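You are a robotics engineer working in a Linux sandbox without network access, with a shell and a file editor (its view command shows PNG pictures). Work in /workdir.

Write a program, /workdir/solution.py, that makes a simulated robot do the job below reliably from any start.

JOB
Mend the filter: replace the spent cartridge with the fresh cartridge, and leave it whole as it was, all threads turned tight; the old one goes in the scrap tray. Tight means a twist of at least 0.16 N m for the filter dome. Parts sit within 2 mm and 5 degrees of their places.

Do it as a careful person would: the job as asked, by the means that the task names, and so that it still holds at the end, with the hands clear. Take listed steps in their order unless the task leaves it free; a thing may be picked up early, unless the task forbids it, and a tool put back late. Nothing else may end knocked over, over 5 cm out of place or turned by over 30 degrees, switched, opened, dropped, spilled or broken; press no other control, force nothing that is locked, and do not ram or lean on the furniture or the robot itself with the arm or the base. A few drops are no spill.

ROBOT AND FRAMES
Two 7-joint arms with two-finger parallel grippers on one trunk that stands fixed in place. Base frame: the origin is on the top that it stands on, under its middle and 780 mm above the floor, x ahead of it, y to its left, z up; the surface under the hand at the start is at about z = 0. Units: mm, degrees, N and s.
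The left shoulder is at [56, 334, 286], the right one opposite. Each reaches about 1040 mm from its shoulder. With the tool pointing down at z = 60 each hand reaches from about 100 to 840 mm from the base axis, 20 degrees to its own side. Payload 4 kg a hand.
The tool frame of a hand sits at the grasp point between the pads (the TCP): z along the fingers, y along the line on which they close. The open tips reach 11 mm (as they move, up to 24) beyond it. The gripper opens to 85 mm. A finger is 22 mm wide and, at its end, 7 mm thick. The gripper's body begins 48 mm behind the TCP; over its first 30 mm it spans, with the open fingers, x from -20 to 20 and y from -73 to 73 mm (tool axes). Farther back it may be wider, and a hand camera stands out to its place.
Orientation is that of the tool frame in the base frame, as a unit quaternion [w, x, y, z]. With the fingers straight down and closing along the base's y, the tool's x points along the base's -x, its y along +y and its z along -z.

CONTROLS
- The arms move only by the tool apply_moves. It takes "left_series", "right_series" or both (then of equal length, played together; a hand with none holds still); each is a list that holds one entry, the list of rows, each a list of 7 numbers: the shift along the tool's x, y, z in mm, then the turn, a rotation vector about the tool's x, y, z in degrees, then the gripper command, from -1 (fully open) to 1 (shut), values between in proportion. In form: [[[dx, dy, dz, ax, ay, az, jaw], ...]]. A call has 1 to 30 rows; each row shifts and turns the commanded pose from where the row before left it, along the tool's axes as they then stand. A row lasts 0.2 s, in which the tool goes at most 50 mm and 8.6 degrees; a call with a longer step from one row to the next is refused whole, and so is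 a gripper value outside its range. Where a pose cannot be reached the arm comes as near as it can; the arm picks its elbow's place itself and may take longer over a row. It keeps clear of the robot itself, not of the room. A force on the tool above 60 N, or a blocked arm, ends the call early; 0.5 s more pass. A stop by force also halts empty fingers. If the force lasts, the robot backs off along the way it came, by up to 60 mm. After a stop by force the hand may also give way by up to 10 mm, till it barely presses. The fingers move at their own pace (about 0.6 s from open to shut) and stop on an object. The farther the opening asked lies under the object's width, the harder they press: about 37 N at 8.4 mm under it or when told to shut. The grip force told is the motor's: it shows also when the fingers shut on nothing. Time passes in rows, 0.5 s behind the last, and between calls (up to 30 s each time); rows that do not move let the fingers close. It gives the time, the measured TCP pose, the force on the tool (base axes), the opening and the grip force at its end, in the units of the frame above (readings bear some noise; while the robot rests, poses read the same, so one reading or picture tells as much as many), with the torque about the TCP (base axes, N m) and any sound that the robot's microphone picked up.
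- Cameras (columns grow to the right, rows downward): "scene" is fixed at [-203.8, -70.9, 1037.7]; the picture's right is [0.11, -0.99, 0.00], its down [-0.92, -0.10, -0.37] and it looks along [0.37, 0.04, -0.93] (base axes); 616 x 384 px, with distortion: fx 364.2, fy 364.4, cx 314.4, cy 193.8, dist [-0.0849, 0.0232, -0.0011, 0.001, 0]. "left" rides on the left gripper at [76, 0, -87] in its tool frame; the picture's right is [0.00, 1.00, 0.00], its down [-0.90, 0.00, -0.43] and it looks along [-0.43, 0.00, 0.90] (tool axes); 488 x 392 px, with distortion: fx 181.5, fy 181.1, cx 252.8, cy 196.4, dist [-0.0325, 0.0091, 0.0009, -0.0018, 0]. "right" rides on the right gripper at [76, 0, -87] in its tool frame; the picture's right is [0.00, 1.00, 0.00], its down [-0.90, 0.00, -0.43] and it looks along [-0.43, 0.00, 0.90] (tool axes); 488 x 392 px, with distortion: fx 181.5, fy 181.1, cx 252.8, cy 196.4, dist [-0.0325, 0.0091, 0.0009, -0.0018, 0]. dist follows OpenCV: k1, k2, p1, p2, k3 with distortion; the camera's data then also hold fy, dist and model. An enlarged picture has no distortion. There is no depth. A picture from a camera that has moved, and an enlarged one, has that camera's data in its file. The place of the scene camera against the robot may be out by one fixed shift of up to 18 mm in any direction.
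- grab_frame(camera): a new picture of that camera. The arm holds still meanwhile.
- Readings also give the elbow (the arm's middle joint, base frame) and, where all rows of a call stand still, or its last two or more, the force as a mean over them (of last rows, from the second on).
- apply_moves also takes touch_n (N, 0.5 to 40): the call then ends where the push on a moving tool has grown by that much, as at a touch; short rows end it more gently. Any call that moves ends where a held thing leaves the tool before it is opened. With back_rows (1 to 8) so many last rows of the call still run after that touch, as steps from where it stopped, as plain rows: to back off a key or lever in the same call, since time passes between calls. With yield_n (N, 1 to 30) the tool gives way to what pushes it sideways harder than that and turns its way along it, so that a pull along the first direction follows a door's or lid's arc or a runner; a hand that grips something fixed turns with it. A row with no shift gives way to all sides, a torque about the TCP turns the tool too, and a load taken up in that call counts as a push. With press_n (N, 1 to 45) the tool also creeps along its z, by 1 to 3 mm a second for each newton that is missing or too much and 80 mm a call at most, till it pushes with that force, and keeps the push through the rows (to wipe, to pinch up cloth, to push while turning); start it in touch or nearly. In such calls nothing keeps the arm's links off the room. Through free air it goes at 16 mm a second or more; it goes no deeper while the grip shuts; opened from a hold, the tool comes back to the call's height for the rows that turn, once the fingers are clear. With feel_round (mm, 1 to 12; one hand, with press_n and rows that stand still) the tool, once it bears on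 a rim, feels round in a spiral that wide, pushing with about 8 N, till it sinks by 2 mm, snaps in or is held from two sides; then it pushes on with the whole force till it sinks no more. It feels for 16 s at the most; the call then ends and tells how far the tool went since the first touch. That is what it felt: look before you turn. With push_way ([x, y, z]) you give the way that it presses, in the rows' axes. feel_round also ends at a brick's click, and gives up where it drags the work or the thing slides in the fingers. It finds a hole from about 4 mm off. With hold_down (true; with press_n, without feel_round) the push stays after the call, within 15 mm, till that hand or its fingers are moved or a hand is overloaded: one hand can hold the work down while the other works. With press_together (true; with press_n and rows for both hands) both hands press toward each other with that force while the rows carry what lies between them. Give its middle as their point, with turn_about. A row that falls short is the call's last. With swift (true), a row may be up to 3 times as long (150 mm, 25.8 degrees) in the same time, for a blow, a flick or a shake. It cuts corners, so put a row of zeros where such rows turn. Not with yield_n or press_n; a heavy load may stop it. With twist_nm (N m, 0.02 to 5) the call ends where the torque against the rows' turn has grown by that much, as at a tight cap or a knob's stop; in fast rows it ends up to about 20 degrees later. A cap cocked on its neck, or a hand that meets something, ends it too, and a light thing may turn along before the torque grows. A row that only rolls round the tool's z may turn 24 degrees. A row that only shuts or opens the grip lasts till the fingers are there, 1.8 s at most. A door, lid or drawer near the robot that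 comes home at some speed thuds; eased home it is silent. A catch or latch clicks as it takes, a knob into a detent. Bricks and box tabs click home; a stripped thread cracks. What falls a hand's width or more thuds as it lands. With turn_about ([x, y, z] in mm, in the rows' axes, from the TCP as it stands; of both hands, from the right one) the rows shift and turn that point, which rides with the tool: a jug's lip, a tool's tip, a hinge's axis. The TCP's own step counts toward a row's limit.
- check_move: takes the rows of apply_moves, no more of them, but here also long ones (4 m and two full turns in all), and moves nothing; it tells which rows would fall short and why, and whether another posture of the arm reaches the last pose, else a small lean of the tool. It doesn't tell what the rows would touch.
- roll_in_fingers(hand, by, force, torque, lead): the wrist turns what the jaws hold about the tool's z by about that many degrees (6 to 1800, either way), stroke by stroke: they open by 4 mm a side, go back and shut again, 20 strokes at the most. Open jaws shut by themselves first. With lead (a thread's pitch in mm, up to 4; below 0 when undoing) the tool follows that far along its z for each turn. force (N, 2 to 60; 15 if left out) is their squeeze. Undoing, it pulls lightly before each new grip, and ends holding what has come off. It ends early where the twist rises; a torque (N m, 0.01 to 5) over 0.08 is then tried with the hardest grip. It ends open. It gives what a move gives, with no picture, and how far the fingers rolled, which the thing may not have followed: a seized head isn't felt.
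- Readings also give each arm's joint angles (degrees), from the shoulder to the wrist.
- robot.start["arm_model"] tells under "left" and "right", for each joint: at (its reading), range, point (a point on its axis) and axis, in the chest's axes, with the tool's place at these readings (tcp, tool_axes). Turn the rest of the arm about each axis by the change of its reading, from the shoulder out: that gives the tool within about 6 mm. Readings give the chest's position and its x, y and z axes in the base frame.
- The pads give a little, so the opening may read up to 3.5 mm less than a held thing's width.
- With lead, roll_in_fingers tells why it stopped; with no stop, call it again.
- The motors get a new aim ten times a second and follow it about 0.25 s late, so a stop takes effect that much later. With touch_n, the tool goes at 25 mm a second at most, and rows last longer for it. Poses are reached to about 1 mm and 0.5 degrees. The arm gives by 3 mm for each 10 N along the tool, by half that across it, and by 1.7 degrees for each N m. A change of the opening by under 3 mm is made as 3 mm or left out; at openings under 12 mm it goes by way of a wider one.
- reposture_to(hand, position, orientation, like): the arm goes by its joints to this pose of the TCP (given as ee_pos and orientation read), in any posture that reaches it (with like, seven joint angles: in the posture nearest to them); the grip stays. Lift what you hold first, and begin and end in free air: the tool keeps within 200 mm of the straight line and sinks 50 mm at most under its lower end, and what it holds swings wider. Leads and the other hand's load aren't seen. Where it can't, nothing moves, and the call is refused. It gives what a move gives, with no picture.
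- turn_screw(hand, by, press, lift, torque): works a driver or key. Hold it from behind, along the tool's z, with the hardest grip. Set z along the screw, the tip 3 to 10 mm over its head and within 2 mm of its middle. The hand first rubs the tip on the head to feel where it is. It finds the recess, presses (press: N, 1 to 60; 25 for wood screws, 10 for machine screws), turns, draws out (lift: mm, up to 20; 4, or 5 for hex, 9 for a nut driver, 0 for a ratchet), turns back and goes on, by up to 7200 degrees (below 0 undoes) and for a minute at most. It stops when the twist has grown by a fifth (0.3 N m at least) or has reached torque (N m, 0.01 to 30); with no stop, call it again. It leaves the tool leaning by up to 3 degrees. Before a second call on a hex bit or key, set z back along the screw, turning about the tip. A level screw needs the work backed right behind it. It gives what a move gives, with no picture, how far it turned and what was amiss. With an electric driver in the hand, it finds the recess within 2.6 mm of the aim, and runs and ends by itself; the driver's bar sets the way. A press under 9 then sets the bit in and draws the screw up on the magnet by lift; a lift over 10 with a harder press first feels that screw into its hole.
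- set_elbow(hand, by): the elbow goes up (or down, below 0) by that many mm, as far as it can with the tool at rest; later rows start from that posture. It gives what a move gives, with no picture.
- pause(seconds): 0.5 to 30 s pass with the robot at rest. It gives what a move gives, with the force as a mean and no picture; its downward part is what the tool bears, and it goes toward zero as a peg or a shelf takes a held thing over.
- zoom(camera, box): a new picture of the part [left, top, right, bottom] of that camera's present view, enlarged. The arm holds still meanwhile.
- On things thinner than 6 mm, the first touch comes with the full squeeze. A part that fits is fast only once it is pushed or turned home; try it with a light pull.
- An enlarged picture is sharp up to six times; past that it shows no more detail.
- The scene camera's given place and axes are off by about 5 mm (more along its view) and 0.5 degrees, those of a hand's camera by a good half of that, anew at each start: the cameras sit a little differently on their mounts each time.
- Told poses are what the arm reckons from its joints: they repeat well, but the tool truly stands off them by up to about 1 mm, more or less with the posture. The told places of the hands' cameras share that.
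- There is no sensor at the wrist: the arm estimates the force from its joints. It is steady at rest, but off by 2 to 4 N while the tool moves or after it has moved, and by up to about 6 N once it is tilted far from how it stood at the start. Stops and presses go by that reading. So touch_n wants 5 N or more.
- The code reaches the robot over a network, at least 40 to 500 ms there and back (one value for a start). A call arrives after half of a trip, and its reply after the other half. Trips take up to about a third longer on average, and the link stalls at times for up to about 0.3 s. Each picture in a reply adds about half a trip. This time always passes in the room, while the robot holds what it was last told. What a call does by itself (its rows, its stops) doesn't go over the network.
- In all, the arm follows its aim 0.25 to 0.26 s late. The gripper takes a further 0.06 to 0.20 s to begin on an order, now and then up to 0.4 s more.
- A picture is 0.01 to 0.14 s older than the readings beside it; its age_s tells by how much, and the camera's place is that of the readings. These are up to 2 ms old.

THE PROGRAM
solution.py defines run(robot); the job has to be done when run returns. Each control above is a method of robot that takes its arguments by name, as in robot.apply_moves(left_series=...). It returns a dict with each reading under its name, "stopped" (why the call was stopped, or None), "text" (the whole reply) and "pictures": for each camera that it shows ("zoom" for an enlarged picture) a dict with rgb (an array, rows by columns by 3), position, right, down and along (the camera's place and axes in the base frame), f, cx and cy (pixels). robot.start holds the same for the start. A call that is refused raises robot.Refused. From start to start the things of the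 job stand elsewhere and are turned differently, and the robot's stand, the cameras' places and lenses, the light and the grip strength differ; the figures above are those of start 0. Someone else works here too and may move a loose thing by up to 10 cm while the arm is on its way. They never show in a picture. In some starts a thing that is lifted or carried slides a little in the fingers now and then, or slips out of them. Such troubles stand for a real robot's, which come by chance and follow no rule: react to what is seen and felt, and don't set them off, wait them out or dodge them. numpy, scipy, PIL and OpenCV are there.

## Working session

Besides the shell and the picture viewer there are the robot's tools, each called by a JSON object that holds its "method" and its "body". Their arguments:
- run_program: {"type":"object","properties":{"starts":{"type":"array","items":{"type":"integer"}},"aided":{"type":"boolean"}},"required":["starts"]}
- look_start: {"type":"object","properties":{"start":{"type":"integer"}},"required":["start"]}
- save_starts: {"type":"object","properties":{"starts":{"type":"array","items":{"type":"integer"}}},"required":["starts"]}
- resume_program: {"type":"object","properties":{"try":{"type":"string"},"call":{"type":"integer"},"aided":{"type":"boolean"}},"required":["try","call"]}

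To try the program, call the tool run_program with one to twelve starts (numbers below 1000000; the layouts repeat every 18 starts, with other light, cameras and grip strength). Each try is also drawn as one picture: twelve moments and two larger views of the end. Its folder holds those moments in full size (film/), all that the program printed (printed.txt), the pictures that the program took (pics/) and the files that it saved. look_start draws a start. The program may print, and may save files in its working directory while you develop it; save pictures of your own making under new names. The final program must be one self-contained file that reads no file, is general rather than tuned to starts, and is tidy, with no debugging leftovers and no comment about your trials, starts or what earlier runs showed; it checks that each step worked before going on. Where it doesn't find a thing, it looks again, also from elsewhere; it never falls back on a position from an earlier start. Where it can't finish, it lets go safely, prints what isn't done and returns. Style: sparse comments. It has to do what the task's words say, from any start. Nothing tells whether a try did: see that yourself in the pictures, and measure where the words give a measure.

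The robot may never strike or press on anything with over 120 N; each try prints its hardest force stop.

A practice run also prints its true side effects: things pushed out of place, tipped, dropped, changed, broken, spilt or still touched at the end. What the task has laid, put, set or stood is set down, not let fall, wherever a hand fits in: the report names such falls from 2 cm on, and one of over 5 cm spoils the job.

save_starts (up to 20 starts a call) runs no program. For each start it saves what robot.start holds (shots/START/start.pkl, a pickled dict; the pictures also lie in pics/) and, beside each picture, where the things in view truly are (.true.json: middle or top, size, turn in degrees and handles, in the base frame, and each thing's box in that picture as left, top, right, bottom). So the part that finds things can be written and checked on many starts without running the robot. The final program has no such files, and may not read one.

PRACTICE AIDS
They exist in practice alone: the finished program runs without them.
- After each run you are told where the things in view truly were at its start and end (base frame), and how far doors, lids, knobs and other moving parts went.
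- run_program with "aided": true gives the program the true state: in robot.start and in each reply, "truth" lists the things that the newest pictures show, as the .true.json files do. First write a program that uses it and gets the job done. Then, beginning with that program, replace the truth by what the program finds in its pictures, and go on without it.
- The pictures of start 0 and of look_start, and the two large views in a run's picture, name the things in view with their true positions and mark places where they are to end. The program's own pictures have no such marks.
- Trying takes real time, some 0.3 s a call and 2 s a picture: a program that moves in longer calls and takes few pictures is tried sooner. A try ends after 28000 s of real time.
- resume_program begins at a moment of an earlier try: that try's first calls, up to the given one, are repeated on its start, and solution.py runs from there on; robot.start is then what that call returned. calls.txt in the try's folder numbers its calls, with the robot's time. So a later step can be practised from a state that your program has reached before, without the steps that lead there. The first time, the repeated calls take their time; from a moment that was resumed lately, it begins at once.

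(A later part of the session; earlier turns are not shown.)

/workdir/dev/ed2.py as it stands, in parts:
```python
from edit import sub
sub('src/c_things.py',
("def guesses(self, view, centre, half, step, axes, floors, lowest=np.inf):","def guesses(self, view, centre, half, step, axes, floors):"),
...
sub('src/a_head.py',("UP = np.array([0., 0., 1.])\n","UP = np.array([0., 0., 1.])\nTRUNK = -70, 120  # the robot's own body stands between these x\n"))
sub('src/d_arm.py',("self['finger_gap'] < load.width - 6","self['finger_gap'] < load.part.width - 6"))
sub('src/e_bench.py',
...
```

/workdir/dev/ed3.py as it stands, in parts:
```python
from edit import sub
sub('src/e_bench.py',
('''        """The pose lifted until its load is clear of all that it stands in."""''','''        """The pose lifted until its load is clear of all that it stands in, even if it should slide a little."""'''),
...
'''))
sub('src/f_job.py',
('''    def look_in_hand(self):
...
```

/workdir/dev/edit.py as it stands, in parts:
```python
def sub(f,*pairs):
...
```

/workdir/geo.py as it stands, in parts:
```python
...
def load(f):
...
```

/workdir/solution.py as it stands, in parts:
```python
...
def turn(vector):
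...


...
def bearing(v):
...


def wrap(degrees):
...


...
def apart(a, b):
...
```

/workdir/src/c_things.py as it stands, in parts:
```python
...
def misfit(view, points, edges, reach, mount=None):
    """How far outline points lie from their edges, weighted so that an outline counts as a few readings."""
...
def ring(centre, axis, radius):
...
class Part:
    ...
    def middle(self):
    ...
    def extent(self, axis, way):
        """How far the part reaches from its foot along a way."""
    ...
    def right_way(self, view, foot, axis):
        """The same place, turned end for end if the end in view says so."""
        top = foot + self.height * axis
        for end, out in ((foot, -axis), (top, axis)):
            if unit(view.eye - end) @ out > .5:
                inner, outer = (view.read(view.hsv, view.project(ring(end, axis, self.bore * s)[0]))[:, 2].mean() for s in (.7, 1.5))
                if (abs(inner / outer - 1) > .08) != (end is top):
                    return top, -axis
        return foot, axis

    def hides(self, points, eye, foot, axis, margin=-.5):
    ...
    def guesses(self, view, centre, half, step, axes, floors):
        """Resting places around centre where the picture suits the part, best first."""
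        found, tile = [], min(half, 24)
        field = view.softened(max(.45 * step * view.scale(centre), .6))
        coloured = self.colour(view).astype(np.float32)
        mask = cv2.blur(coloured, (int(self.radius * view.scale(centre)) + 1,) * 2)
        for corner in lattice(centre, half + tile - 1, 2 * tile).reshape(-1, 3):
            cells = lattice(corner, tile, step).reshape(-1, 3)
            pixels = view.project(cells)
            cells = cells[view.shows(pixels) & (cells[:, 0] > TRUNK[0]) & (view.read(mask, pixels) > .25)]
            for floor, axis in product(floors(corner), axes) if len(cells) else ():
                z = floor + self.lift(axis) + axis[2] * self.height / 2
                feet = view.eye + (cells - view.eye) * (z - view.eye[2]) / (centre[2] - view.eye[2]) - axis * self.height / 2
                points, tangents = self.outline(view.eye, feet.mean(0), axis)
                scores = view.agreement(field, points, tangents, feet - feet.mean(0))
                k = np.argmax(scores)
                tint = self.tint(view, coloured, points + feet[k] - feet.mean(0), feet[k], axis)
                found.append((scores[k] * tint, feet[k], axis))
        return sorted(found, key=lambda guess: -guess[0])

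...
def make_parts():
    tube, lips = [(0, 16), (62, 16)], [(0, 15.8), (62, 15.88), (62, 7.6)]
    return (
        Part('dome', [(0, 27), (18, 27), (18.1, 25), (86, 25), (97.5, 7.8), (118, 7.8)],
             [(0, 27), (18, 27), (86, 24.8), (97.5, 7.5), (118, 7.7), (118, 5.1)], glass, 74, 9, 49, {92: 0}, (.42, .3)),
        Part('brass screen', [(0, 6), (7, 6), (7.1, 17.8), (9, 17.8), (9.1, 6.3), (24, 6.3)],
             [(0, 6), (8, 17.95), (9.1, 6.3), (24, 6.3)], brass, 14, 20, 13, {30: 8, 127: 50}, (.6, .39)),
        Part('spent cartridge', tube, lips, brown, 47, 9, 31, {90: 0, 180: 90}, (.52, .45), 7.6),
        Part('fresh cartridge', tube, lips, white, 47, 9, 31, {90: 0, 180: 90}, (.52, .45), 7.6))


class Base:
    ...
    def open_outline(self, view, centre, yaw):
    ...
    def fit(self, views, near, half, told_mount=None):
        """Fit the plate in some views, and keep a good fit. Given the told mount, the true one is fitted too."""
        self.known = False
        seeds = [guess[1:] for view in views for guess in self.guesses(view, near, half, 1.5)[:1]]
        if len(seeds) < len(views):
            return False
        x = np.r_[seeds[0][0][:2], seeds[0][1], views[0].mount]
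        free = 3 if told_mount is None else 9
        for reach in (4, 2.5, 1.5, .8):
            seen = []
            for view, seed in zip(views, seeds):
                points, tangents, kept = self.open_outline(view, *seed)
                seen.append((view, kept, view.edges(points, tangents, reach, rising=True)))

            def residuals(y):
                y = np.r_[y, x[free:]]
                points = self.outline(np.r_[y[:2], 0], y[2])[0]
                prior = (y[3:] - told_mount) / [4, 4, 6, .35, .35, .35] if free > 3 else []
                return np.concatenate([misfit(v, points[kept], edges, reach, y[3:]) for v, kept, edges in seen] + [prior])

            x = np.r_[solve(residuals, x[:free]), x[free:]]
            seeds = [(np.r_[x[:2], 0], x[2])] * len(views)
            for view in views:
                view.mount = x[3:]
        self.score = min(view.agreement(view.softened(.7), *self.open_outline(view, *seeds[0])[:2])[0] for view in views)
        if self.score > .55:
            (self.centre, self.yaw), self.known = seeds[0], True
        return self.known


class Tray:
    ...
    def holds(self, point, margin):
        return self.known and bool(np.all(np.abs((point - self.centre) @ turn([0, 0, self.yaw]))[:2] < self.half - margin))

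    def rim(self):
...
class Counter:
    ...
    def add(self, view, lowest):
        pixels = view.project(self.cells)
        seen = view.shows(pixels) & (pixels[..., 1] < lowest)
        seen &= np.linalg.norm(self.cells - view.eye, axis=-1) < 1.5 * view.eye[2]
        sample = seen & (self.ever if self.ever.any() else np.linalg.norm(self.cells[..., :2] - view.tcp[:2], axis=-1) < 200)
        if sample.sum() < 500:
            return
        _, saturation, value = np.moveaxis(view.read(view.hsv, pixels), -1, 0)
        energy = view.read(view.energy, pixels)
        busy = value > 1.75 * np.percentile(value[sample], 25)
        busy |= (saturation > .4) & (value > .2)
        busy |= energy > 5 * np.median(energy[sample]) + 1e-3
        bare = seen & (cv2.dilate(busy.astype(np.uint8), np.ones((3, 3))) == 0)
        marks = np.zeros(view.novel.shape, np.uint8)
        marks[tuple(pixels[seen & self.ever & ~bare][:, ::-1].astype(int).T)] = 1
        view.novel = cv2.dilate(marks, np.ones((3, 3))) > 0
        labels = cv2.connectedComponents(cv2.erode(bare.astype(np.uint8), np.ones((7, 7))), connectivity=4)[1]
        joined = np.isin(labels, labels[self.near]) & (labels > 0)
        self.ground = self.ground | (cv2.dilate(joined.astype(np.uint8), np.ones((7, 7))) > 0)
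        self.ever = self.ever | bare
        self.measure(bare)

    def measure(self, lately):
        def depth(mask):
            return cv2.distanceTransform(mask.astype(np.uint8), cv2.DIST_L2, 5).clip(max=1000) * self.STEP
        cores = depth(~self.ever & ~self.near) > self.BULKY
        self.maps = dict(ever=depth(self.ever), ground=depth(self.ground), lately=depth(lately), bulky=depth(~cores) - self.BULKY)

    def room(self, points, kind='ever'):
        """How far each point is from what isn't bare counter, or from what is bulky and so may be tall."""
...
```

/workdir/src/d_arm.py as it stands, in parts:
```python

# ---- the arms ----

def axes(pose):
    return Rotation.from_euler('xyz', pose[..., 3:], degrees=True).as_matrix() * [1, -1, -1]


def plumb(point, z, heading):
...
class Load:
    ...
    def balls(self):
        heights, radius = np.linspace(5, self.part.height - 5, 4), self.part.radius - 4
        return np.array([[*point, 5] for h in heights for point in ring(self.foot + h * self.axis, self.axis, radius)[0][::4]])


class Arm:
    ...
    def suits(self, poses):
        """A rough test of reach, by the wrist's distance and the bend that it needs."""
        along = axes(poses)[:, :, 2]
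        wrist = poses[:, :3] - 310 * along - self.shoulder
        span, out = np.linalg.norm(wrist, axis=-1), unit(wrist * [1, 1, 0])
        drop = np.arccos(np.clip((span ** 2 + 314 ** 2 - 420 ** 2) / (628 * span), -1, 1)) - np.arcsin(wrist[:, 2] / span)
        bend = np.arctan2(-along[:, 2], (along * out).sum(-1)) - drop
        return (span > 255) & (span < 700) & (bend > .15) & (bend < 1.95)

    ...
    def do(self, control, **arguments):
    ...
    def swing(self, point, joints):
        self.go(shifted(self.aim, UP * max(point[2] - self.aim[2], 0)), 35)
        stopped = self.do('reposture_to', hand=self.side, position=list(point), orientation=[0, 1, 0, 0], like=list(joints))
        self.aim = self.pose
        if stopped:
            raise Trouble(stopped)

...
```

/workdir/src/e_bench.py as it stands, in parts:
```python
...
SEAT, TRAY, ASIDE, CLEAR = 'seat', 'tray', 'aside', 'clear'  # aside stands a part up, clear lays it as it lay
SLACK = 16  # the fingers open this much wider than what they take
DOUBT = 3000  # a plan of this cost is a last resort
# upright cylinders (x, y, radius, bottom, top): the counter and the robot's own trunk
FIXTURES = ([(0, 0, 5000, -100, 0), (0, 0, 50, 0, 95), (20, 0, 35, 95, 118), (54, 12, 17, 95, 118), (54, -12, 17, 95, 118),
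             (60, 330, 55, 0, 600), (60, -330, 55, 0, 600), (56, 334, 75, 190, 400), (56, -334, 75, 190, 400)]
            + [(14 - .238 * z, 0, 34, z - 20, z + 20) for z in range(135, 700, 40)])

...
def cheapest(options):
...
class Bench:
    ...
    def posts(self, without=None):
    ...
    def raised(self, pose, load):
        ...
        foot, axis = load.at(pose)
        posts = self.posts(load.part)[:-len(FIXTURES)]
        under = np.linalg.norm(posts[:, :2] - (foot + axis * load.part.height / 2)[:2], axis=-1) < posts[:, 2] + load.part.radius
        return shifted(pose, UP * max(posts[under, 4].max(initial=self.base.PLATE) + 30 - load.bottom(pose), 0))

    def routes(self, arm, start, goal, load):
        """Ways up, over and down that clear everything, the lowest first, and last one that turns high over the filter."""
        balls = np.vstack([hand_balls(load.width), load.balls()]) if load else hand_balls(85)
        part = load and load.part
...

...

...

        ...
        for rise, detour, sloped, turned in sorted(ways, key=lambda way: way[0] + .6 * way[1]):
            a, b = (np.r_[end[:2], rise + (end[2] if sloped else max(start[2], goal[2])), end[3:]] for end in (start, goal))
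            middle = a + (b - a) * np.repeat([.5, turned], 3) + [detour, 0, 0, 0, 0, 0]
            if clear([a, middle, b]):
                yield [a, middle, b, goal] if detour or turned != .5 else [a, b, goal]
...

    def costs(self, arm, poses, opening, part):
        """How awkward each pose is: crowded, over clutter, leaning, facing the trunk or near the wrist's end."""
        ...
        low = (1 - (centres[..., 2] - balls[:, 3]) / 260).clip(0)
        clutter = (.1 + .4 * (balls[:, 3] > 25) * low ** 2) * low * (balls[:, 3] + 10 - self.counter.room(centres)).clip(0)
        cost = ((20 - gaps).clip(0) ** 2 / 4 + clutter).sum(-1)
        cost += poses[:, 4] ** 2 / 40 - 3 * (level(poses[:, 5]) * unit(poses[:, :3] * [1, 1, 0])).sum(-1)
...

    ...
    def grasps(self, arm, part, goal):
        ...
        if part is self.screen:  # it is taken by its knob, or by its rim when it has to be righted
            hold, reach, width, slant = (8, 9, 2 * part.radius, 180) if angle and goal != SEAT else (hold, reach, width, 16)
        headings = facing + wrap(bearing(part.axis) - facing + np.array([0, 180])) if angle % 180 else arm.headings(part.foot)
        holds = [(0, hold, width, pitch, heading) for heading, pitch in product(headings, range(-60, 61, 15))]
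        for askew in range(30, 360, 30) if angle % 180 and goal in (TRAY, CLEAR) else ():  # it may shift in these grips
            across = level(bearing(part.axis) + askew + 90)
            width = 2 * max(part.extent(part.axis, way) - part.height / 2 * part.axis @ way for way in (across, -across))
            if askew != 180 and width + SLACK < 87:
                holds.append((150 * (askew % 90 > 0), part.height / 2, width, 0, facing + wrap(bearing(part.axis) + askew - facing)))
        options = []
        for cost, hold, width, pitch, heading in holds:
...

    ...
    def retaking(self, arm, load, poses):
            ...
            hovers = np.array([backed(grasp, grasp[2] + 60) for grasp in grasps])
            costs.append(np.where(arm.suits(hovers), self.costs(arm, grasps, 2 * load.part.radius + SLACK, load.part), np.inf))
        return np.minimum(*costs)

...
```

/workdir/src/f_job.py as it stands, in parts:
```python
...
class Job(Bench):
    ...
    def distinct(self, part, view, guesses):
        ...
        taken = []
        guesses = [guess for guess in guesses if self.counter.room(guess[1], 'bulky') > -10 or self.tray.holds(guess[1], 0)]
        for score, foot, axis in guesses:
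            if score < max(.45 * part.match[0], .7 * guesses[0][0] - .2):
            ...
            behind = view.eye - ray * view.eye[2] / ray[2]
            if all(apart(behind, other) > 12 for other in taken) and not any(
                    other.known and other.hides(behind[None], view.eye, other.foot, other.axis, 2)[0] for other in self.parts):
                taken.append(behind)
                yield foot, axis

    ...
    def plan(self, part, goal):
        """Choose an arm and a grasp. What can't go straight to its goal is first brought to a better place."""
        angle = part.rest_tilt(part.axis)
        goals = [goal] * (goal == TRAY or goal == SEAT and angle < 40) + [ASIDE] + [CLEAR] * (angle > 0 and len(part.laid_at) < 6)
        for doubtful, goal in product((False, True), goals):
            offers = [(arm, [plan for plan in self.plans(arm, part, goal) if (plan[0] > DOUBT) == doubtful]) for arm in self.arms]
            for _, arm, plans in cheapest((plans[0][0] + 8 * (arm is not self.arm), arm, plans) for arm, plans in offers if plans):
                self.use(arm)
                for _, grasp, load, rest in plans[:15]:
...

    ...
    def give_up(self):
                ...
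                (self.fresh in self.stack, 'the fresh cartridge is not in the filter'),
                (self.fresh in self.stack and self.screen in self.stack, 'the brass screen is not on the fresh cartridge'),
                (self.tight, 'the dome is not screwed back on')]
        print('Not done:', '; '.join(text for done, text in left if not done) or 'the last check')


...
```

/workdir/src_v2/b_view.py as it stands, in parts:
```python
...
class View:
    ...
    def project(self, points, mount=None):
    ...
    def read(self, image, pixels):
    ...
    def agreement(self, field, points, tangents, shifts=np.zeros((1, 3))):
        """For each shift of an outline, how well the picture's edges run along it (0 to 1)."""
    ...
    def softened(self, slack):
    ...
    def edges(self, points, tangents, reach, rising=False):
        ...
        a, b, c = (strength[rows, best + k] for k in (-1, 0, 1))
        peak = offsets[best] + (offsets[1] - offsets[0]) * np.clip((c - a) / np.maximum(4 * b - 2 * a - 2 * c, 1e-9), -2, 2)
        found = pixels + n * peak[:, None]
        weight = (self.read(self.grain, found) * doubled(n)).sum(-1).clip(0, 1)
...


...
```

```bash
cd /workdir && rm -rf src_v3 && cp -r src src_v3 && cat dev/edit.py && cd dev && cat > e_tidy.py <<'E'
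from edit import sub
sub('src/b_view.py',
("""        peak = offsets[best] + (offsets[1] - offsets[0]) * np.clip((c - a) / np.maximum(4 * b - 2 * a - 2 * c, 1e-9), -2, 2)
""","""        between = np.clip((c - a) / np.maximum(4 * b - 2 * a - 2 * c, 1e-9), -2, 2)
        peak = offsets[best] + (offsets[1] - offsets[0]) * between
"""))
sub('src/c_things.py',
("""                inner, outer = (view.read(view.hsv, view.project(ring(end, axis, self.bore * s)[0]))[:, 2].mean() for s in (.7, 1.5))
""","""                rings = (view.project(ring(end, axis, self.bore * s)[0]) for s in (.7, 1.5))
                inner, outer = (view.read(view.hsv, pixels)[:, 2].mean() for pixels in rings)
"""),
("""                feet = view.eye + (cells - view.eye) * (z - view.eye[2]) / (centre[2] - view.eye[2]) - axis * self.height / 2
""","""                middles = view.eye + (cells - view.eye) * (z - view.eye[2]) / (centre[2] - view.eye[2])
                feet = middles - axis * self.height / 2
"""),
("""             [(0, 27), (18, 27), (86, 24.8), (97.5, 7.5), (118, 7.7), (118, 5.1)], glass, 74, 9, 49, {92: 0}, (.42, .3)),
""","""             [(0, 27), (18, 27), (86, 24.8), (97.5, 7.5), (118, 7.7), (118, 5.1)],
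             glass, 74, 9, 49, {92: 0}, (.42, .3)),
"""),
("""                return np.concatenate([misfit(v, points[kept], edges, reach, y[3:]) for v, kept, edges in seen] + [prior])
""","""                misfits = [misfit(v, points[kept], edges, reach, y[3:]) for v, kept, edges in seen]
                return np.concatenate(misfits + [prior])
"""),
("""        self.score = min(view.agreement(view.softened(.7), *self.open_outline(view, *seeds[0])[:2])[0] for view in views)
        if self.score > .55:
""","""        self.score = min(v.agreement(v.softened(.7), *self.open_outline(v, *seeds[0])[:2])[0] for v in views)
        if self.score > .55:
"""),
("""        return self.known and bool(np.all(np.abs((point - self.centre) @ turn([0, 0, self.yaw]))[:2] < self.half - margin))
""","""        local = (point - self.centre) @ turn([0, 0, self.yaw])
        return self.known and bool(np.all(np.abs(local[:2]) < self.half - margin))
"""),
("""        sample = seen & (self.ever if self.ever.any() else np.linalg.norm(self.cells[..., :2] - view.tcp[:2], axis=-1) < 200)
""","""        below = np.linalg.norm(self.cells[..., :2] - view.tcp[:2], axis=-1) < 200
        sample = seen & (self.ever if self.ever.any() else below)
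"""),
("""        self.maps = dict(ever=depth(self.ever), ground=depth(self.ground), lately=depth(lately), bulky=depth(~cores) - self.BULKY)
""","""        self.maps = dict(ever=depth(self.ever), ground=depth(self.ground), lately=depth(lately),
                         bulky=depth(~cores) - self.BULKY)
"""))
sub('src/d_arm.py',
("""        heights, radius = np.linspace(5, self.part.height - 5, 4), self.part.radius - 4
        return np.array([[*point, 5] for h in heights for point in ring(self.foot + h * self.axis, self.axis, radius)[0][::4]])
""","""        centres = self.foot + np.linspace(5, self.part.height - 5, 4)[:, None] * self.axis
        return np.array([[*point, 5] for c in centres for point in ring(c, self.axis, self.part.radius - 4)[0][::4]])
"""),
("""        drop = np.arccos(np.clip((span ** 2 + 314 ** 2 - 420 ** 2) / (628 * span), -1, 1)) - np.arcsin(wrist[:, 2] / span)
""","""        fold = np.arccos(np.clip((span ** 2 + FOREARM ** 2 - UPPER_ARM ** 2) / (2 * FOREARM * span), -1, 1))
        drop = fold - np.arcsin(wrist[:, 2] / span)
"""),
("""        wrist = poses[:, :3] - 310 * along - self.shoulder
""","""        wrist = poses[:, :3] - HAND * along - self.shoulder
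"""),
("""# ---- the arms ----

""","""# ---- the arms ----

UPPER_ARM, FOREARM, HAND = 420, 314, 310


"""),
("""        stopped = self.do('reposture_to', hand=self.side, position=list(point), orientation=[0, 1, 0, 0], like=list(joints))
""","""        stopped = self.do('reposture_to', hand=self.side, position=list(point), orientation=[0, 1, 0, 0],
                          like=list(joints))
"""))
sub('src/e_bench.py',
("""FIXTURES = ([(0, 0, 5000, -100, 0), (0, 0, 50, 0, 95), (20, 0, 35, 95, 118), (54, 12, 17, 95, 118), (54, -12, 17, 95, 118),
             (60, 330""","""FIXTURES = ([(0, 0, 5000, -100, 0),
             (0, 0, 50, 0, 95), (20, 0, 35, 95, 118), (54, 12, 17, 95, 118), (54, -12, 17, 95, 118),
             (60, 330"""),
("""        under = np.linalg.norm(posts[:, :2] - (foot + axis * load.part.height / 2)[:2], axis=-1) < posts[:, 2] + load.part.radius
""","""        middle = foot + axis * load.part.height / 2
        under = np.linalg.norm(posts[:, :2] - middle[:2], axis=-1) < posts[:, 2] + load.part.radius
"""),
("Ways up, over and down that clear everything, the lowest first, and last one that turns high over the filter.",
 "Ways up, over and down that clear everything: the lowest first, and last one high over the filter."),
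("""            a, b = (np.r_[end[:2], rise + (end[2] if sloped else max(start[2], goal[2])), end[3:]] for end in (start, goal))
""","""            a, b = (np.r_[end[:2], rise + (end[2] if sloped else max(start[2], goal[2])), end[3:]]
                    for end in (start, goal))
"""),
("""        clutter = (.1 + .4 * (balls[:, 3] > 25) * low ** 2) * low * (balls[:, 3] + 10 - self.counter.room(centres)).clip(0)
""","""        overhang = (balls[:, 3] + 10 - self.counter.room(centres)).clip(0)
        clutter = (.1 + .4 * (balls[:, 3] > 25) * low ** 2) * low * overhang
"""),
("""            hold, reach, width, slant = (8, 9, 2 * part.radius, 180) if angle and goal != SEAT else (hold, reach, width, 16)
        headings = facing + wrap(bearing(part.axis) - facing + np.array([0, 180])) if angle % 180 else arm.headings(part.foot)
""","""            by_rim = angle and goal != SEAT
            hold, reach, width, slant = (8, 9, 2 * part.radius, 180) if by_rim else (hold, reach, width, 16)
        lengthwise = facing + wrap(bearing(part.axis) - facing + np.array([0, 180]))
        headings = lengthwise if angle % 180 else arm.headings(part.foot)
"""),
("""            width = 2 * max(part.extent(part.axis, way) - part.height / 2 * part.axis @ way for way in (across, -across))
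""","""            width = 2 * max(part.extent(part.axis, v) - part.height / 2 * part.axis @ v for v in (across, -across))
"""),
("""                holds.append((150 * (askew % 90 > 0), part.height / 2, width, 0, facing + wrap(bearing(part.axis) + askew - facing)))
""","""                heading = facing + wrap(bearing(part.axis) + askew - facing)
                holds.append((150 * (askew % 90 > 0), part.height / 2, width, 0, heading))
"""),
("""            costs.append(np.where(arm.suits(hovers), self.costs(arm, grasps, 2 * load.part.radius + SLACK, load.part), np.inf))
""","""            cost = self.costs(arm, grasps, 2 * load.part.radius + SLACK, load.part)
            costs.append(np.where(arm.suits(hovers), cost, np.inf))
"""))
sub('src/f_job.py',
("""        guesses = [guess for guess in guesses if self.counter.room(guess[1], 'bulky') > -10 or self.tray.holds(guess[1], 0)]
""","""        guesses = [g for g in guesses if self.counter.room(g[1], 'bulky') > -10 or self.tray.holds(g[1], 0)]
"""),
("""            if all(apart(behind, other) > 12 for other in taken) and not any(
                    other.known and other.hides(behind[None], view.eye, other.foot, other.axis, 2)[0] for other in self.parts):
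""","""            hidden = any(p.known and p.hides(behind[None], view.eye, p.foot, p.axis, 2)[0] for p in self.parts)
            if not hidden and all(apart(behind, other) > 12 for other in taken):
"""),
("""        goals = [goal] * (goal == TRAY or goal == SEAT and angle < 40) + [ASIDE] + [CLEAR] * (angle > 0 and len(part.laid_at) < 6)
""","""        goals = [goal] * (goal == TRAY or goal == SEAT and angle < 40)
        goals += [ASIDE] + [CLEAR] * (angle > 0 and len(part.laid_at) < 6)
"""),
("""            offers = [(arm, [plan for plan in self.plans(arm, part, goal) if (plan[0] > DOUBT) == doubtful]) for arm in self.arms]
            for _, arm, plans in cheapest((plans[0][0] + 8 * (arm is not self.arm), arm, plans) for arm, plans in offers if plans):
""","""            offers = []
            for arm in self.arms:
                if plans := [plan for plan in self.plans(arm, part, goal) if (plan[0] > DOUBT) == doubtful]:
                    offers.append((plans[0][0] + 8 * (arm is not self.arm), arm, plans))
            for _, arm, plans in cheapest(offers):
"""),
("""                (self.fresh in self.stack and self.screen in self.stack, 'the brass screen is not on the fresh cartridge'),
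""","""                (self.stack[:2] == [self.fresh, self.screen], 'the brass screen is not on the fresh cartridge'),
"""))
E
python e_tidy.py && cd .. && ./mk.sh && python dev/lint.py; wc -l solution.py
```

```text
def sub(f,*pairs):
    s=open('/workdir/'+f).read()
    for a,b in pairs:
        assert s.count(a)>=1,(f,a)
        s=s.replace(a,b)
    open('/workdir/'+f,'w').write(s)
unused def run
1443 solution.py
```

{"method": "run_program", "body": {"starts": [52,53,54,55,56,57]}}

```text
start 52: the program ran to its end; ended at 827 s after 675 calls; force stops 0; side effects: none; picture: runs/033_start52/film.png
truly, at the start (base frame, mm): fresh cartridge middle [167.0, -115.0, 31.0], turned -43.0 degrees; filter dome middle [117.0, -5.0, 79.0], turned -90.0 degrees; filter scrap top [87.0, 200.0, 4.0], turned -90.0 degrees; filter leaflet middle [357.0, -245.0, 115.0], turned -90.0 degrees; measuring jug middle [560.0, 220.0, 73.0], turned 78.0 degrees; funnel middle [555.0, 10.0, 63.0], turned -65.0 degrees; kitchen scale middle [335.0, 15.0, 9.0], turned -86.0 degrees; rinsing bowl middle [320.0, 220.0, 40.0], turned -90.0 degrees; kitchen scale tare button middle [253.0, -46.0, 19.0], slid to -0.0 (shut 0.0, open 2.0); cleaner plug middle [648.0, -350.0, 150.0], turned -90.0 degrees; cleaner cord middle [616.0, -377.0, 36.0]; cleaner lid middle [498.0, -500.0, 124.0], turned to -0.0 degrees (shut 0.0, open 95.0); filter base middle [117.0, 6.0, 19.0], turned -90.0 degrees; cartridge stand middle [97.0, -175.0, 9.0], turned -90.0 degrees; tarry glass downstem middle [238.0, -404.0, 8.0], turned -97.0 degrees
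truly, at the end (base frame, mm): filter dome middle [116.0, -7.0, 79.0], turned 78.0 degrees; spent cartridge middle [87.0, 181.0, 35.0], turned -63.0 degrees; filter scrap top [87.0, 200.0, 4.0], turned -90.0 degrees; filter base middle [116.0, 4.0, 19.0], turned -91.0 degrees; kitchen scale tare button middle [253.0, -46.0, 19.0], slid to -0.0 (shut 0.0, open 2.0); cartridge stand middle [97.0, -175.0, 9.0], turned -90.0 degrees; kitchen scale middle [335.0, 15.0, 9.0], turned -86.0 degrees; scrap tray middle [87.0, 200.0, 14.0], turned -90.0 degrees; rinsing bowl middle [320.0, 220.0, 40.0], turned -90.0 degrees; filter leaflet middle [357.0, -245.0, 115.0], turned -90.0 degrees; measuring jug middle [560.0, 220.0, 73.0], turned 78.0 degrees
truly, parts that move: kitchen scale tare button slides from 0 (shut) to 2 (open) mm: -0 at the start, -0 to -0 on the way, -0 at the end; cleaner lid turns from 0 (shut) to 95 (open) degrees: -0 at the start, -0 to -0 on the way, -0 at the end
Done: the fresh cartridge is in, the dome is tight, and the spent cartridge is in the tray.

start 53: the program ran to its end; ended at 845 s after 763 calls; force stops 0; side effects: none; picture: runs/033_start53/film.png
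truly, at the start (base frame, mm): fresh cartridge middle [187.0, -33.0, 31.0], turned -179.0 degrees; filter dome middle [117.0, -5.0, 79.0], turned -90.0 degrees; filter scrap top [87.0, 200.0, 4.0], turned -90.0 degrees; funnel middle [555.0, 10.0, 63.0], turned -65.0 degrees; measuring jug middle [560.0, 220.0, 73.0], turned 78.0 degrees; kitchen scale middle [335.0, 15.0, 9.0], turned -86.0 degrees; filter leaflet middle [357.0, -245.0, 115.0], turned -90.0 degrees; rinsing bowl middle [320.0, 220.0, 40.0], turned -90.0 degrees; kitchen scale tare button middle [253.0, -46.0, 19.0], slid to -0.0 (shut 0.0, open 2.0); cleaner plug middle [648.0, -350.0, 150.0], turned -90.0 degrees; filter base middle [117.0, 6.0, 19.0], turned -90.0 degrees; cleaner cord middle [616.0, -377.0, 36.0]
truly, at the end (base frame, mm): filter dome middle [117.0, -4.0, 79.0], turned 84.0 degrees; spent cartridge middle [85.0, 178.0, 35.0], turned -60.0 degrees; filter scrap top [87.0, 200.0, 4.0], turned -90.0 degrees; filter base middle [117.0, 7.0, 19.0], turned -90.0 degrees; kitchen scale tare button middle [253.0, -46.0, 19.0], slid to -0.0 (shut 0.0, open 2.0); cartridge stand middle [97.0, -175.0, 9.0], turned -90.0 degrees; kitchen scale middle [335.0, 15.0, 9.0], turned -86.0 degrees; scrap tray middle [87.0, 200.0, 14.0], turned -90.0 degrees; rinsing bowl middle [320.0, 220.0, 40.0], turned -90.0 degrees; filter leaflet middle [357.0, -245.0, 115.0], turned -90.0 degrees; measuring jug middle [560.0, 220.0, 73.0], turned 78.0 degrees
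truly, parts that move: kitchen scale tare button slides from 0 (shut) to 2 (open) mm: -0 at the start, -0 to -0 on the way, -0 at the end
Done: the fresh cartridge is in, the dome is tight, and the spent cartridge is in the tray.

start 54: the program ran to its end; ended at 1051 s after 810 calls; force stops 0; side effects: none; picture: runs/033_start54/film.png
truly, at the start (base frame, mm): filter dome middle [117.0, -5.0, 79.0], turned -90.0 degrees; filter scrap top [87.0, 200.0, 4.0], turned -90.0 degrees; measuring jug middle [560.0, 220.0, 73.0], turned 78.0 degrees; filter leaflet middle [357.0, -245.0, 115.0], turned -90.0 degrees; funnel middle [555.0, 10.0, 63.0], turned -65.0 degrees; rinsing bowl middle [320.0, 220.0, 40.0], turned -90.0 degrees; kitchen scale middle [335.0, 15.0, 9.0], turned -86.0 degrees; cleaner plug middle [648.0, -350.0, 150.0], turned -90.0 degrees; kitchen scale tare button middle [253.0, -46.0, 19.0], slid to -0.0 (shut 0.0, open 2.0); cleaner cord middle [616.0, -377.0, 36.0]; cleaner lid middle [498.0, -500.0, 124.0], turned to -0.0 degrees (shut 0.0, open 95.0)
truly, at the end (base frame, mm): filter dome middle [117.0, -6.0, 79.0], turned 93.0 degrees; spent cartridge middle [96.0, 184.0, 35.0], turned -64.0 degrees; filter scrap top [87.0, 200.0, 4.0], turned -90.0 degrees; cleaner lid middle [498.0, -500.0, 124.0], turned to -0.0 degrees (shut 0.0, open 95.0); filter base middle [117.0, 5.0, 19.0], turned -92.0 degrees; kitchen scale tare button middle [253.0, -46.0, 19.0], slid to -0.0 (shut 0.0, open 2.0); cleaner plug middle [648.0, -350.0, 150.0], turned -90.0 degrees; bottle cap middle [470.0, -700.0, 143.0], turned -90.0 degrees; cleaner power button middle [402.0, -525.0, 59.0], slid to -0.0 (shut 0.0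, open 2.0); cartridge stand middle [97.0, -175.0, 9.0], turned -90.0 degrees; ultrasonic cleaner middle [490.0, -500.0, 61.0], turned -90.0 degrees; kitchen scale middle [335.0, 15.0, 9.0], turned -86.0 degrees; scrap tray middle [87.0, 200.0, 14.0], turned -90.0 degrees; wide tarry glass bowl middle [300.0, -490.0, 27.0], turned -90.0 degrees; monitor plug middle [648.0, -720.0, 150.0], turned -90.0 degrees; bottle of cleaning alcohol middle [470.0, -700.0, 74.0], turned -90.0 degrees
truly, parts that move: kitchen scale tare button slides from 0 (shut) to 2 (open) mm: -0 at the start, -0 to -0 on the way, -0 at the end; cleaner lid turns from 0 (shut) to 95 (open) degrees: -0 at the start, -0 to -0 on the way, -0 at the end; top desk drawer unit drawer slides from 0 (shut) to 405 (open) mm: 0 at the start, 0 to 0 on the way, 0 at the end; glass cleaner bottle trigger turns from 0 (shut) to 20 (open) degrees: -0 at the start, -0 to -0 on the way, -0 at the end; cleaner power button slides from 0 (shut) to 2 (open) mm: -0 at the start, -0 to -0 on the way, -0 at the end
Done: the fresh cartridge is in, the dome is tight, and the spent cartridge is in the tray.

start 55: the program ran to its end; ended at 923 s after 720 calls; force stops 0; side effects: none; picture: runs/033_start55/film.png
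truly, at the start (base frame, mm): fresh cartridge middle [192.0, -173.0, 31.0], turned 30.0 degrees; filter dome middle [117.0, -5.0, 79.0], turned -90.0 degrees; filter scrap top [87.0, 200.0, 4.0], turned -90.0 degrees; filter leaflet middle [357.0, -245.0, 115.0], turned -90.0 degrees; measuring jug middle [560.0, 220.0, 73.0], turned 78.0 degrees; rinsing bowl middle [320.0, 220.0, 40.0], turned -90.0 degrees; cleaner plug middle [648.0, -350.0, 150.0], turned -90.0 degrees; funnel middle [555.0, 10.0, 63.0], turned -65.0 degrees; kitchen scale tare button middle [253.0, -46.0, 19.0], slid to -0.0 (shut 0.0, open 2.0); kitchen scale middle [335.0, 15.0, 9.0], turned -86.0 degrees; cleaner lid middle [498.0, -500.0, 124.0], turned to -0.0 degrees (shut 0.0, open 95.0); cleaner cord middle [616.0, -377.0, 36.0]; ultrasonic cleaner middle [490.0, -500.0, 61.0], turned -90.0 degrees; tarry glass downstem middle [238.0, -404.0, 8.0], turned -97.0 degrees
truly, at the end (base frame, mm): filter dome middle [117.0, -5.0, 79.0], turned 82.0 degrees; spent cartridge middle [91.0, 184.0, 35.0], turned -54.0 degrees; filter scrap top [87.0, 200.0, 4.0], turned -90.0 degrees; cleaner lid middle [498.0, -500.0, 124.0], turned to -0.0 degrees (shut 0.0, open 95.0); filter base middle [118.0, 6.0, 19.0], turned -92.0 degrees; kitchen scale tare button middle [253.0, -46.0, 19.0], slid to -0.0 (shut 0.0, open 2.0); cleaner plug middle [648.0, -350.0, 150.0], turned -90.0 degrees; bottle cap middle [470.0, -700.0, 143.0], turned -90.0 degrees; cartridge stand middle [97.0, -175.0, 9.0], turned -90.0 degrees; ultrasonic cleaner middle [490.0, -500.0, 61.0], turned -90.0 degrees; kitchen scale middle [335.0, 15.0, 9.0], turned -86.0 degrees; scrap tray middle [87.0, 200.0, 14.0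], turned -90.0 degrees; wide tarry glass bowl middle [300.0, -490.0, 27.0], turned -90.0 degrees; monitor plug middle [648.0, -720.0, 150.0], turned -90.0 degrees; bottle of cleaning alcohol middle [470.0, -700.0, 74.0], turned -90.0 degrees; cleaner cord middle [616.0, -377.0, 36.0]
truly, parts that move: kitchen scale tare button slides from 0 (shut) to 2 (open) mm: -0 at the start, -0 to -0 on the way, -0 at the end; cleaner lid turns from 0 (shut) to 95 (open) degrees: -0 at the start, -0 to -0 on the way, -0 at the end; top desk drawer unit drawer slides from 0 (shut) to 405 (open) mm: 0 at the start, 0 to 0 on the way, 0 at the end; glass cleaner bottle trigger turns from 0 (shut) to 20 (open) degrees: -0 at the start, -0 to -0 on the way, -0 at the end
Done: the fresh cartridge is in, the dome is tight, and the spent cartridge is in the tray.

start 56: the program ran to its end; ended at 887 s after 755 calls; force stops 0; side effects: none; picture: runs/033_start56/film.png
truly, at the start (base frame, mm): fresh cartridge middle [0.0, -254.0, 31.0], turned -170.0 degrees; filter dome middle [117.0, -5.0, 79.0], turned -90.0 degrees; filter scrap top [87.0, 200.0, 4.0], turned -90.0 degrees; cleaner plug middle [648.0, -350.0, 150.0], turned -90.0 degrees; filter leaflet middle [357.0, -245.0, 115.0], turned -90.0 degrees; cleaner lid middle [498.0, -500.0, 124.0], turned to -0.0 degrees (shut 0.0, open 95.0); measuring jug middle [560.0, 220.0, 73.0], turned 78.0 degrees; cleaner cord middle [616.0, -377.0, 36.0]; funnel middle [555.0, 10.0, 63.0], turned -65.0 degrees; rinsing bowl middle [320.0, 220.0, 40.0], turned -90.0 degrees; ultrasonic cleaner middle [490.0, -500.0, 61.0], turned -90.0 degrees; kitchen scale middle [335.0, 15.0, 9.0], turned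 -86.0 degrees; cleaner power button middle [402.0, -525.0, 59.0], slid to -0.0 (shut 0.0, open 2.0); wide tarry glass bowl middle [300.0, -490.0, 27.0], turned -90.0 degrees; tarry glass downstem middle [238.0, -404.0, 8.0], turned -97.0 degrees; kitchen scale tare button middle [253.0, -46.0, 19.0], slid to -0.0 (shut 0.0, open 2.0)
truly, at the end (base frame, mm): filter dome middle [118.0, -5.0, 79.0], turned 39.0 degrees; spent cartridge middle [84.0, 178.0, 35.0], turned -22.0 degrees; filter scrap top [87.0, 200.0, 4.0], turned -90.0 degrees; cleaner lid middle [498.0, -500.0, 124.0], turned to -0.0 degrees (shut 0.0, open 95.0); filter base middle [119.0, 6.0, 19.0], turned -93.0 degrees; kitchen scale tare button middle [253.0, -46.0, 19.0], slid to -0.0 (shut 0.0, open 2.0); cleaner plug middle [648.0, -350.0, 150.0], turned -90.0 degrees; bottle cap middle [470.0, -700.0, 143.0], turned -90.0 degrees; cartridge stand middle [97.0, -175.0, 9.0], turned -90.0 degrees; ultrasonic cleaner middle [490.0, -500.0, 61.0], turned -90.0 degrees; kitchen scale middle [335.0, 15.0, 9.0], turned -86.0 degrees; scrap tray middle [87.0, 200.0, 14.0], turned -90.0 degrees; wide tarry glass bowl middle [300.0, -490.0, 27.0], turned -90.0 degrees; monitor plug middle [648.0, -720.0, 150.0], turned -90.0 degrees; bottle of cleaning alcohol middle [470.0, -700.0, 74.0], turned -90.0 degrees; cleaner cord middle [616.0, -377.0, 36.0]
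truly, parts that move: cleaner lid turns from 0 (shut) to 95 (open) degrees: -0 at the start, -0 to -0 on the way, -0 at the end; cleaner power button slides from 0 (shut) to 2 (open) mm: -0 at the start, -0 to -0 on the way, -0 at the end; kitchen scale tare button slides from 0 (shut) to 2 (open) mm: -0 at the start, -0 to -0 on the way, -0 at the end; glass cleaner bottle trigger turns from 0 (shut) to 20 (open) degrees: -0 at the start, -0 to -0 on the way, -0 at the end
Done: the fresh cartridge is in, the dome is tight, and the spent cartridge is in the tray.

start 57: the program ran to its end; ended at 844 s after 742 calls; force stops 0; side effects: none; picture: runs/033_start57/film.png
truly, at the start (base frame, mm): fresh cartridge middle [30.0, -85.0, 31.0], turned 151.0 degrees; filter dome middle [117.0, -5.0, 79.0], turned -90.0 degrees; filter scrap top [87.0, 200.0, 4.0], turned -90.0 degrees; filter leaflet middle [357.0, -245.0, 115.0], turned -90.0 degrees; rinsing bowl middle [320.0, 220.0, 40.0], turned -90.0 degrees; measuring jug middle [560.0, 220.0, 73.0], turned 78.0 degrees; cleaner plug middle [648.0, -350.0, 150.0], turned -90.0 degrees; funnel middle [555.0, 10.0, 63.0], turned -65.0 degrees; kitchen scale middle [335.0, 15.0, 9.0], turned -86.0 degrees; kitchen scale tare button middle [253.0, -46.0, 19.0], slid to -0.0 (shut 0.0, open 2.0); cleaner cord middle [616.0, -377.0, 36.0]; cleaner lid middle [498.0, -500.0, 124.0], turned to -0.0 degrees (shut 0.0, open 95.0); scrap tray middle [87.0, 200.0, 14.0], turned -90.0 degrees; tarry glass downstem middle [238.0, -404.0, 8.0], turned -97.0 degrees; ultrasonic cleaner middle [490.0, -500.0, 61.0], turned -90.0 degrees
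truly, at the end (base frame, mm): filter dome middle [116.0, -4.0, 79.0], turned 86.0 degrees; spent cartridge middle [88.0, 181.0, 35.0], turned -43.0 degrees; filter scrap top [87.0, 200.0, 4.0], turned -90.0 degrees; cleaner lid middle [498.0, -500.0, 124.0], turned to -0.0 degrees (shut 0.0, open 95.0); filter base middle [116.0, 7.0, 19.0], turned -91.0 degrees; kitchen scale tare button middle [253.0, -46.0, 19.0], slid to -0.0 (shut 0.0, open 2.0); cleaner plug middle [648.0, -350.0, 150.0], turned -90.0 degrees; bottle cap middle [470.0, -700.0, 143.0], turned -90.0 degrees; cleaner power button middle [402.0, -525.0, 59.0], slid to -0.0 (shut 0.0, open 2.0); cartridge stand middle [97.0, -175.0, 9.0], turned -90.0 degrees; ultrasonic cleaner middle [490.0, -500.0, 61.0], turned -90.0 degrees; kitchen scale middle [335.0, 15.0, 9.0], turned -86.0 degrees; scrap tray middle [87.0, 200.0, 14.0], turned -90.0 degrees; wide tarry glass bowl middle [300.0, -490.0, 27.0], turned -90.0 degrees; monitor plug middle [648.0, -720.0, 150.0], turned -90.0 degrees; bottle of cleaning alcohol middle [470.0, -700.0, 74.0], turned -90.0 degrees
truly, parts that move: kitchen scale tare button slides from 0 (shut) to 2 (open) mm: -0 at the start, -0 to -0 on the way, -0 at the end; cleaner lid turns from 0 (shut) to 95 (open) degrees: -0 at the start, -0 to -0 on the way, -0 at the end; cleaner power button slides from 0 (shut) to 2 (open) mm: -0 at the start, -0 to -0 on the way, -0 at the end
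Done: the fresh cartridge is in, the dome is tight, and the spent cartridge is in the tray.
```

View /workdir/runs/033_start54/film.png

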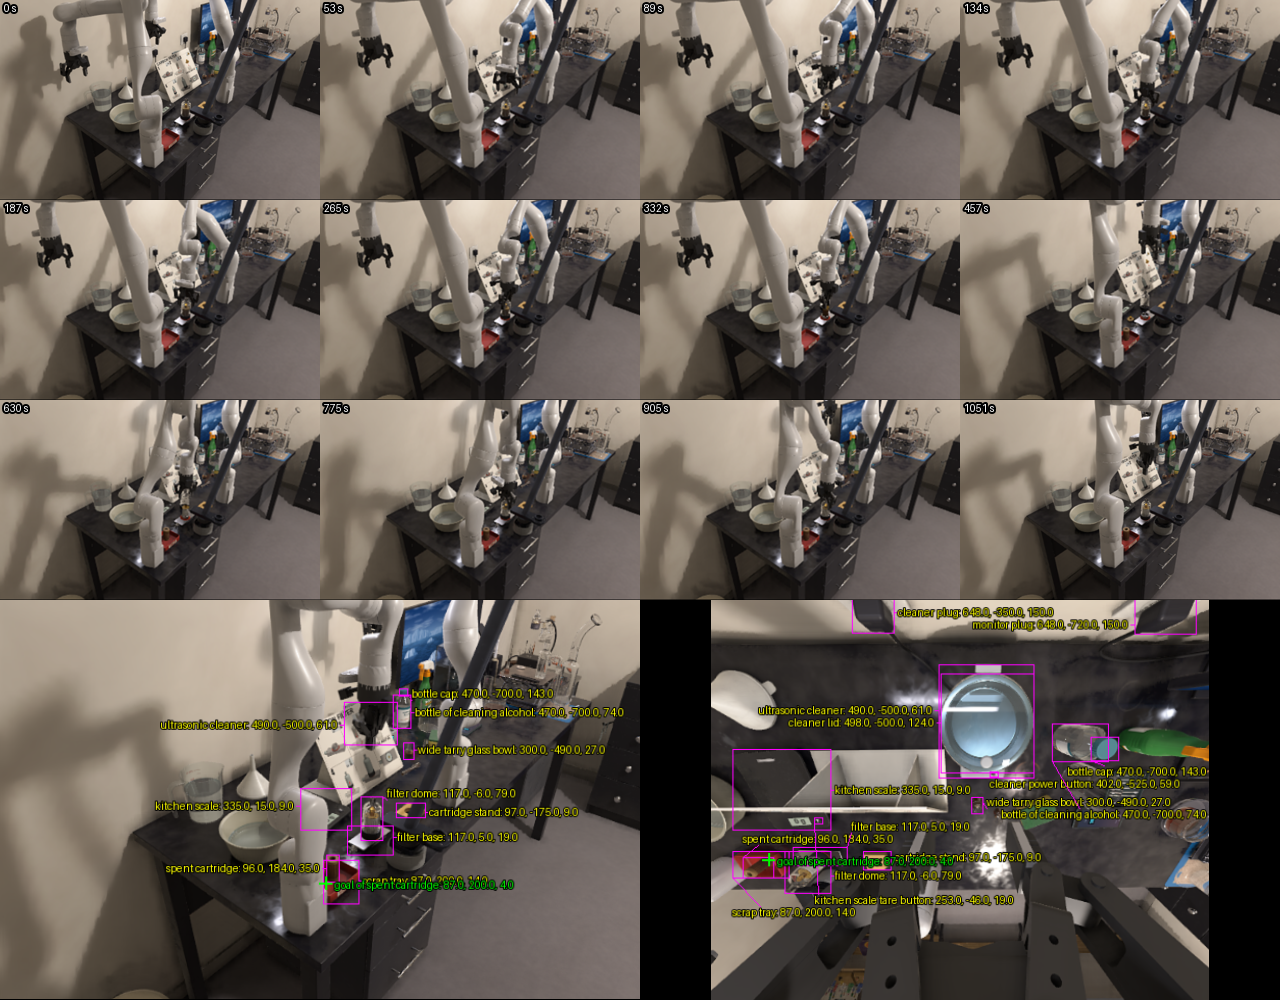

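```bash
cd /workdir && ls runs/033_start54 && for r in runs/033_*; do cat $r/printed.txt; done; head -c 1500 runs/033_start54/calls.txt
```

```text
calls.txt
film
film.png
pics
printed.txt
solution.py
Done: the fresh cartridge is in, the dome is tight, and the spent cartridge is in the tray.
Done: the fresh cartridge is in, the dome is tight, and the spent cartridge is in the tray.
Done: the fresh cartridge is in, the dome is tight, and the spent cartridge is in the tray.
Done: the fresh cartridge is in, the dome is tight, and the spent cartridge is in the tray.
Done: the fresh cartridge is in, the dome is tight, and the spent cartridge is in the tray.
Done: the fresh cartridge is in, the dome is tight, and the spent cartridge is in the tray.
1 1.7 s apply_moves
2 11.3 s reposture_to
3 12.6 s apply_moves
4 24.4 s reposture_to
5 24.6 s check_move
6 25.5 s apply_moves
7 27.1 s apply_moves
8 28.3 s pause
9 28.6 s grab_frame
10 35.0 s pause
11 35.2 s zoom
12 35.7 s check_move
13 38.5 s apply_moves
14 39.4 s apply_moves
15 40.6 s pause
16 40.8 s zoom
17 41.2 s check_move
18 42.9 s apply_moves
19 44.2 s pause
20 44.4 s zoom
21 44.8 s check_move
22 48.1 s apply_moves
23 49.3 s pause
24 49.5 s zoom
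25 49.9 s check_move
26 53.2 s apply_moves
27 54.4 s pause
28 54.6 s zoom
29 55.0 s check_move
30 56.5 s apply_moves
31 57.7 s pause
32 57.9 s zoom
33 60.3 s check_move
34 62.3 s apply_moves
35 64.0 s apply_moves
36 65.3 s pause
37 65.5 s zoom
38 66.8 s apply_moves
39 67.0 s check_move
40 68.5 s apply_moves
41 71.3 s apply_moves
42 72.6 s pause
43 72.8 s grab_frame
44 74.9 s pause
45 75.1 s zoom
46 75.9 s check_move
47 76.8 s apply_moves
48 78.4 s apply_moves
49 79.6 s pause
50 79.8 s zoom
51 81.7 s apply_moves
52 82.7 s apply_moves
53 85.6 s apply_moves
54 87.0 s apply_moves
55 88.5 s apply_moves
56 88.8 s check_move
57 91.5 s apply_moves
58 96.4 s apply_moves
59 97.3 s apply_moves
60 98.7 s pause
61 99.6 s apply_moves
62 100.8 s pause
63 102.7 s apply_moves
64 103.8 s apply_moves
65 105.3 s apply_moves
66 106.5 s pause
67 106.7 s zoom
68 108.2 s apply_moves
69 110.8 s apply_moves
70 112.0 s pause
71 112.2 s zoom
72 113.7 s apply_moves
73 119.2 s apply_moves
74 120.5 s pause
75 120.7 s zoom
76 122.2 s apply_moves
77 124.5 s ap
```

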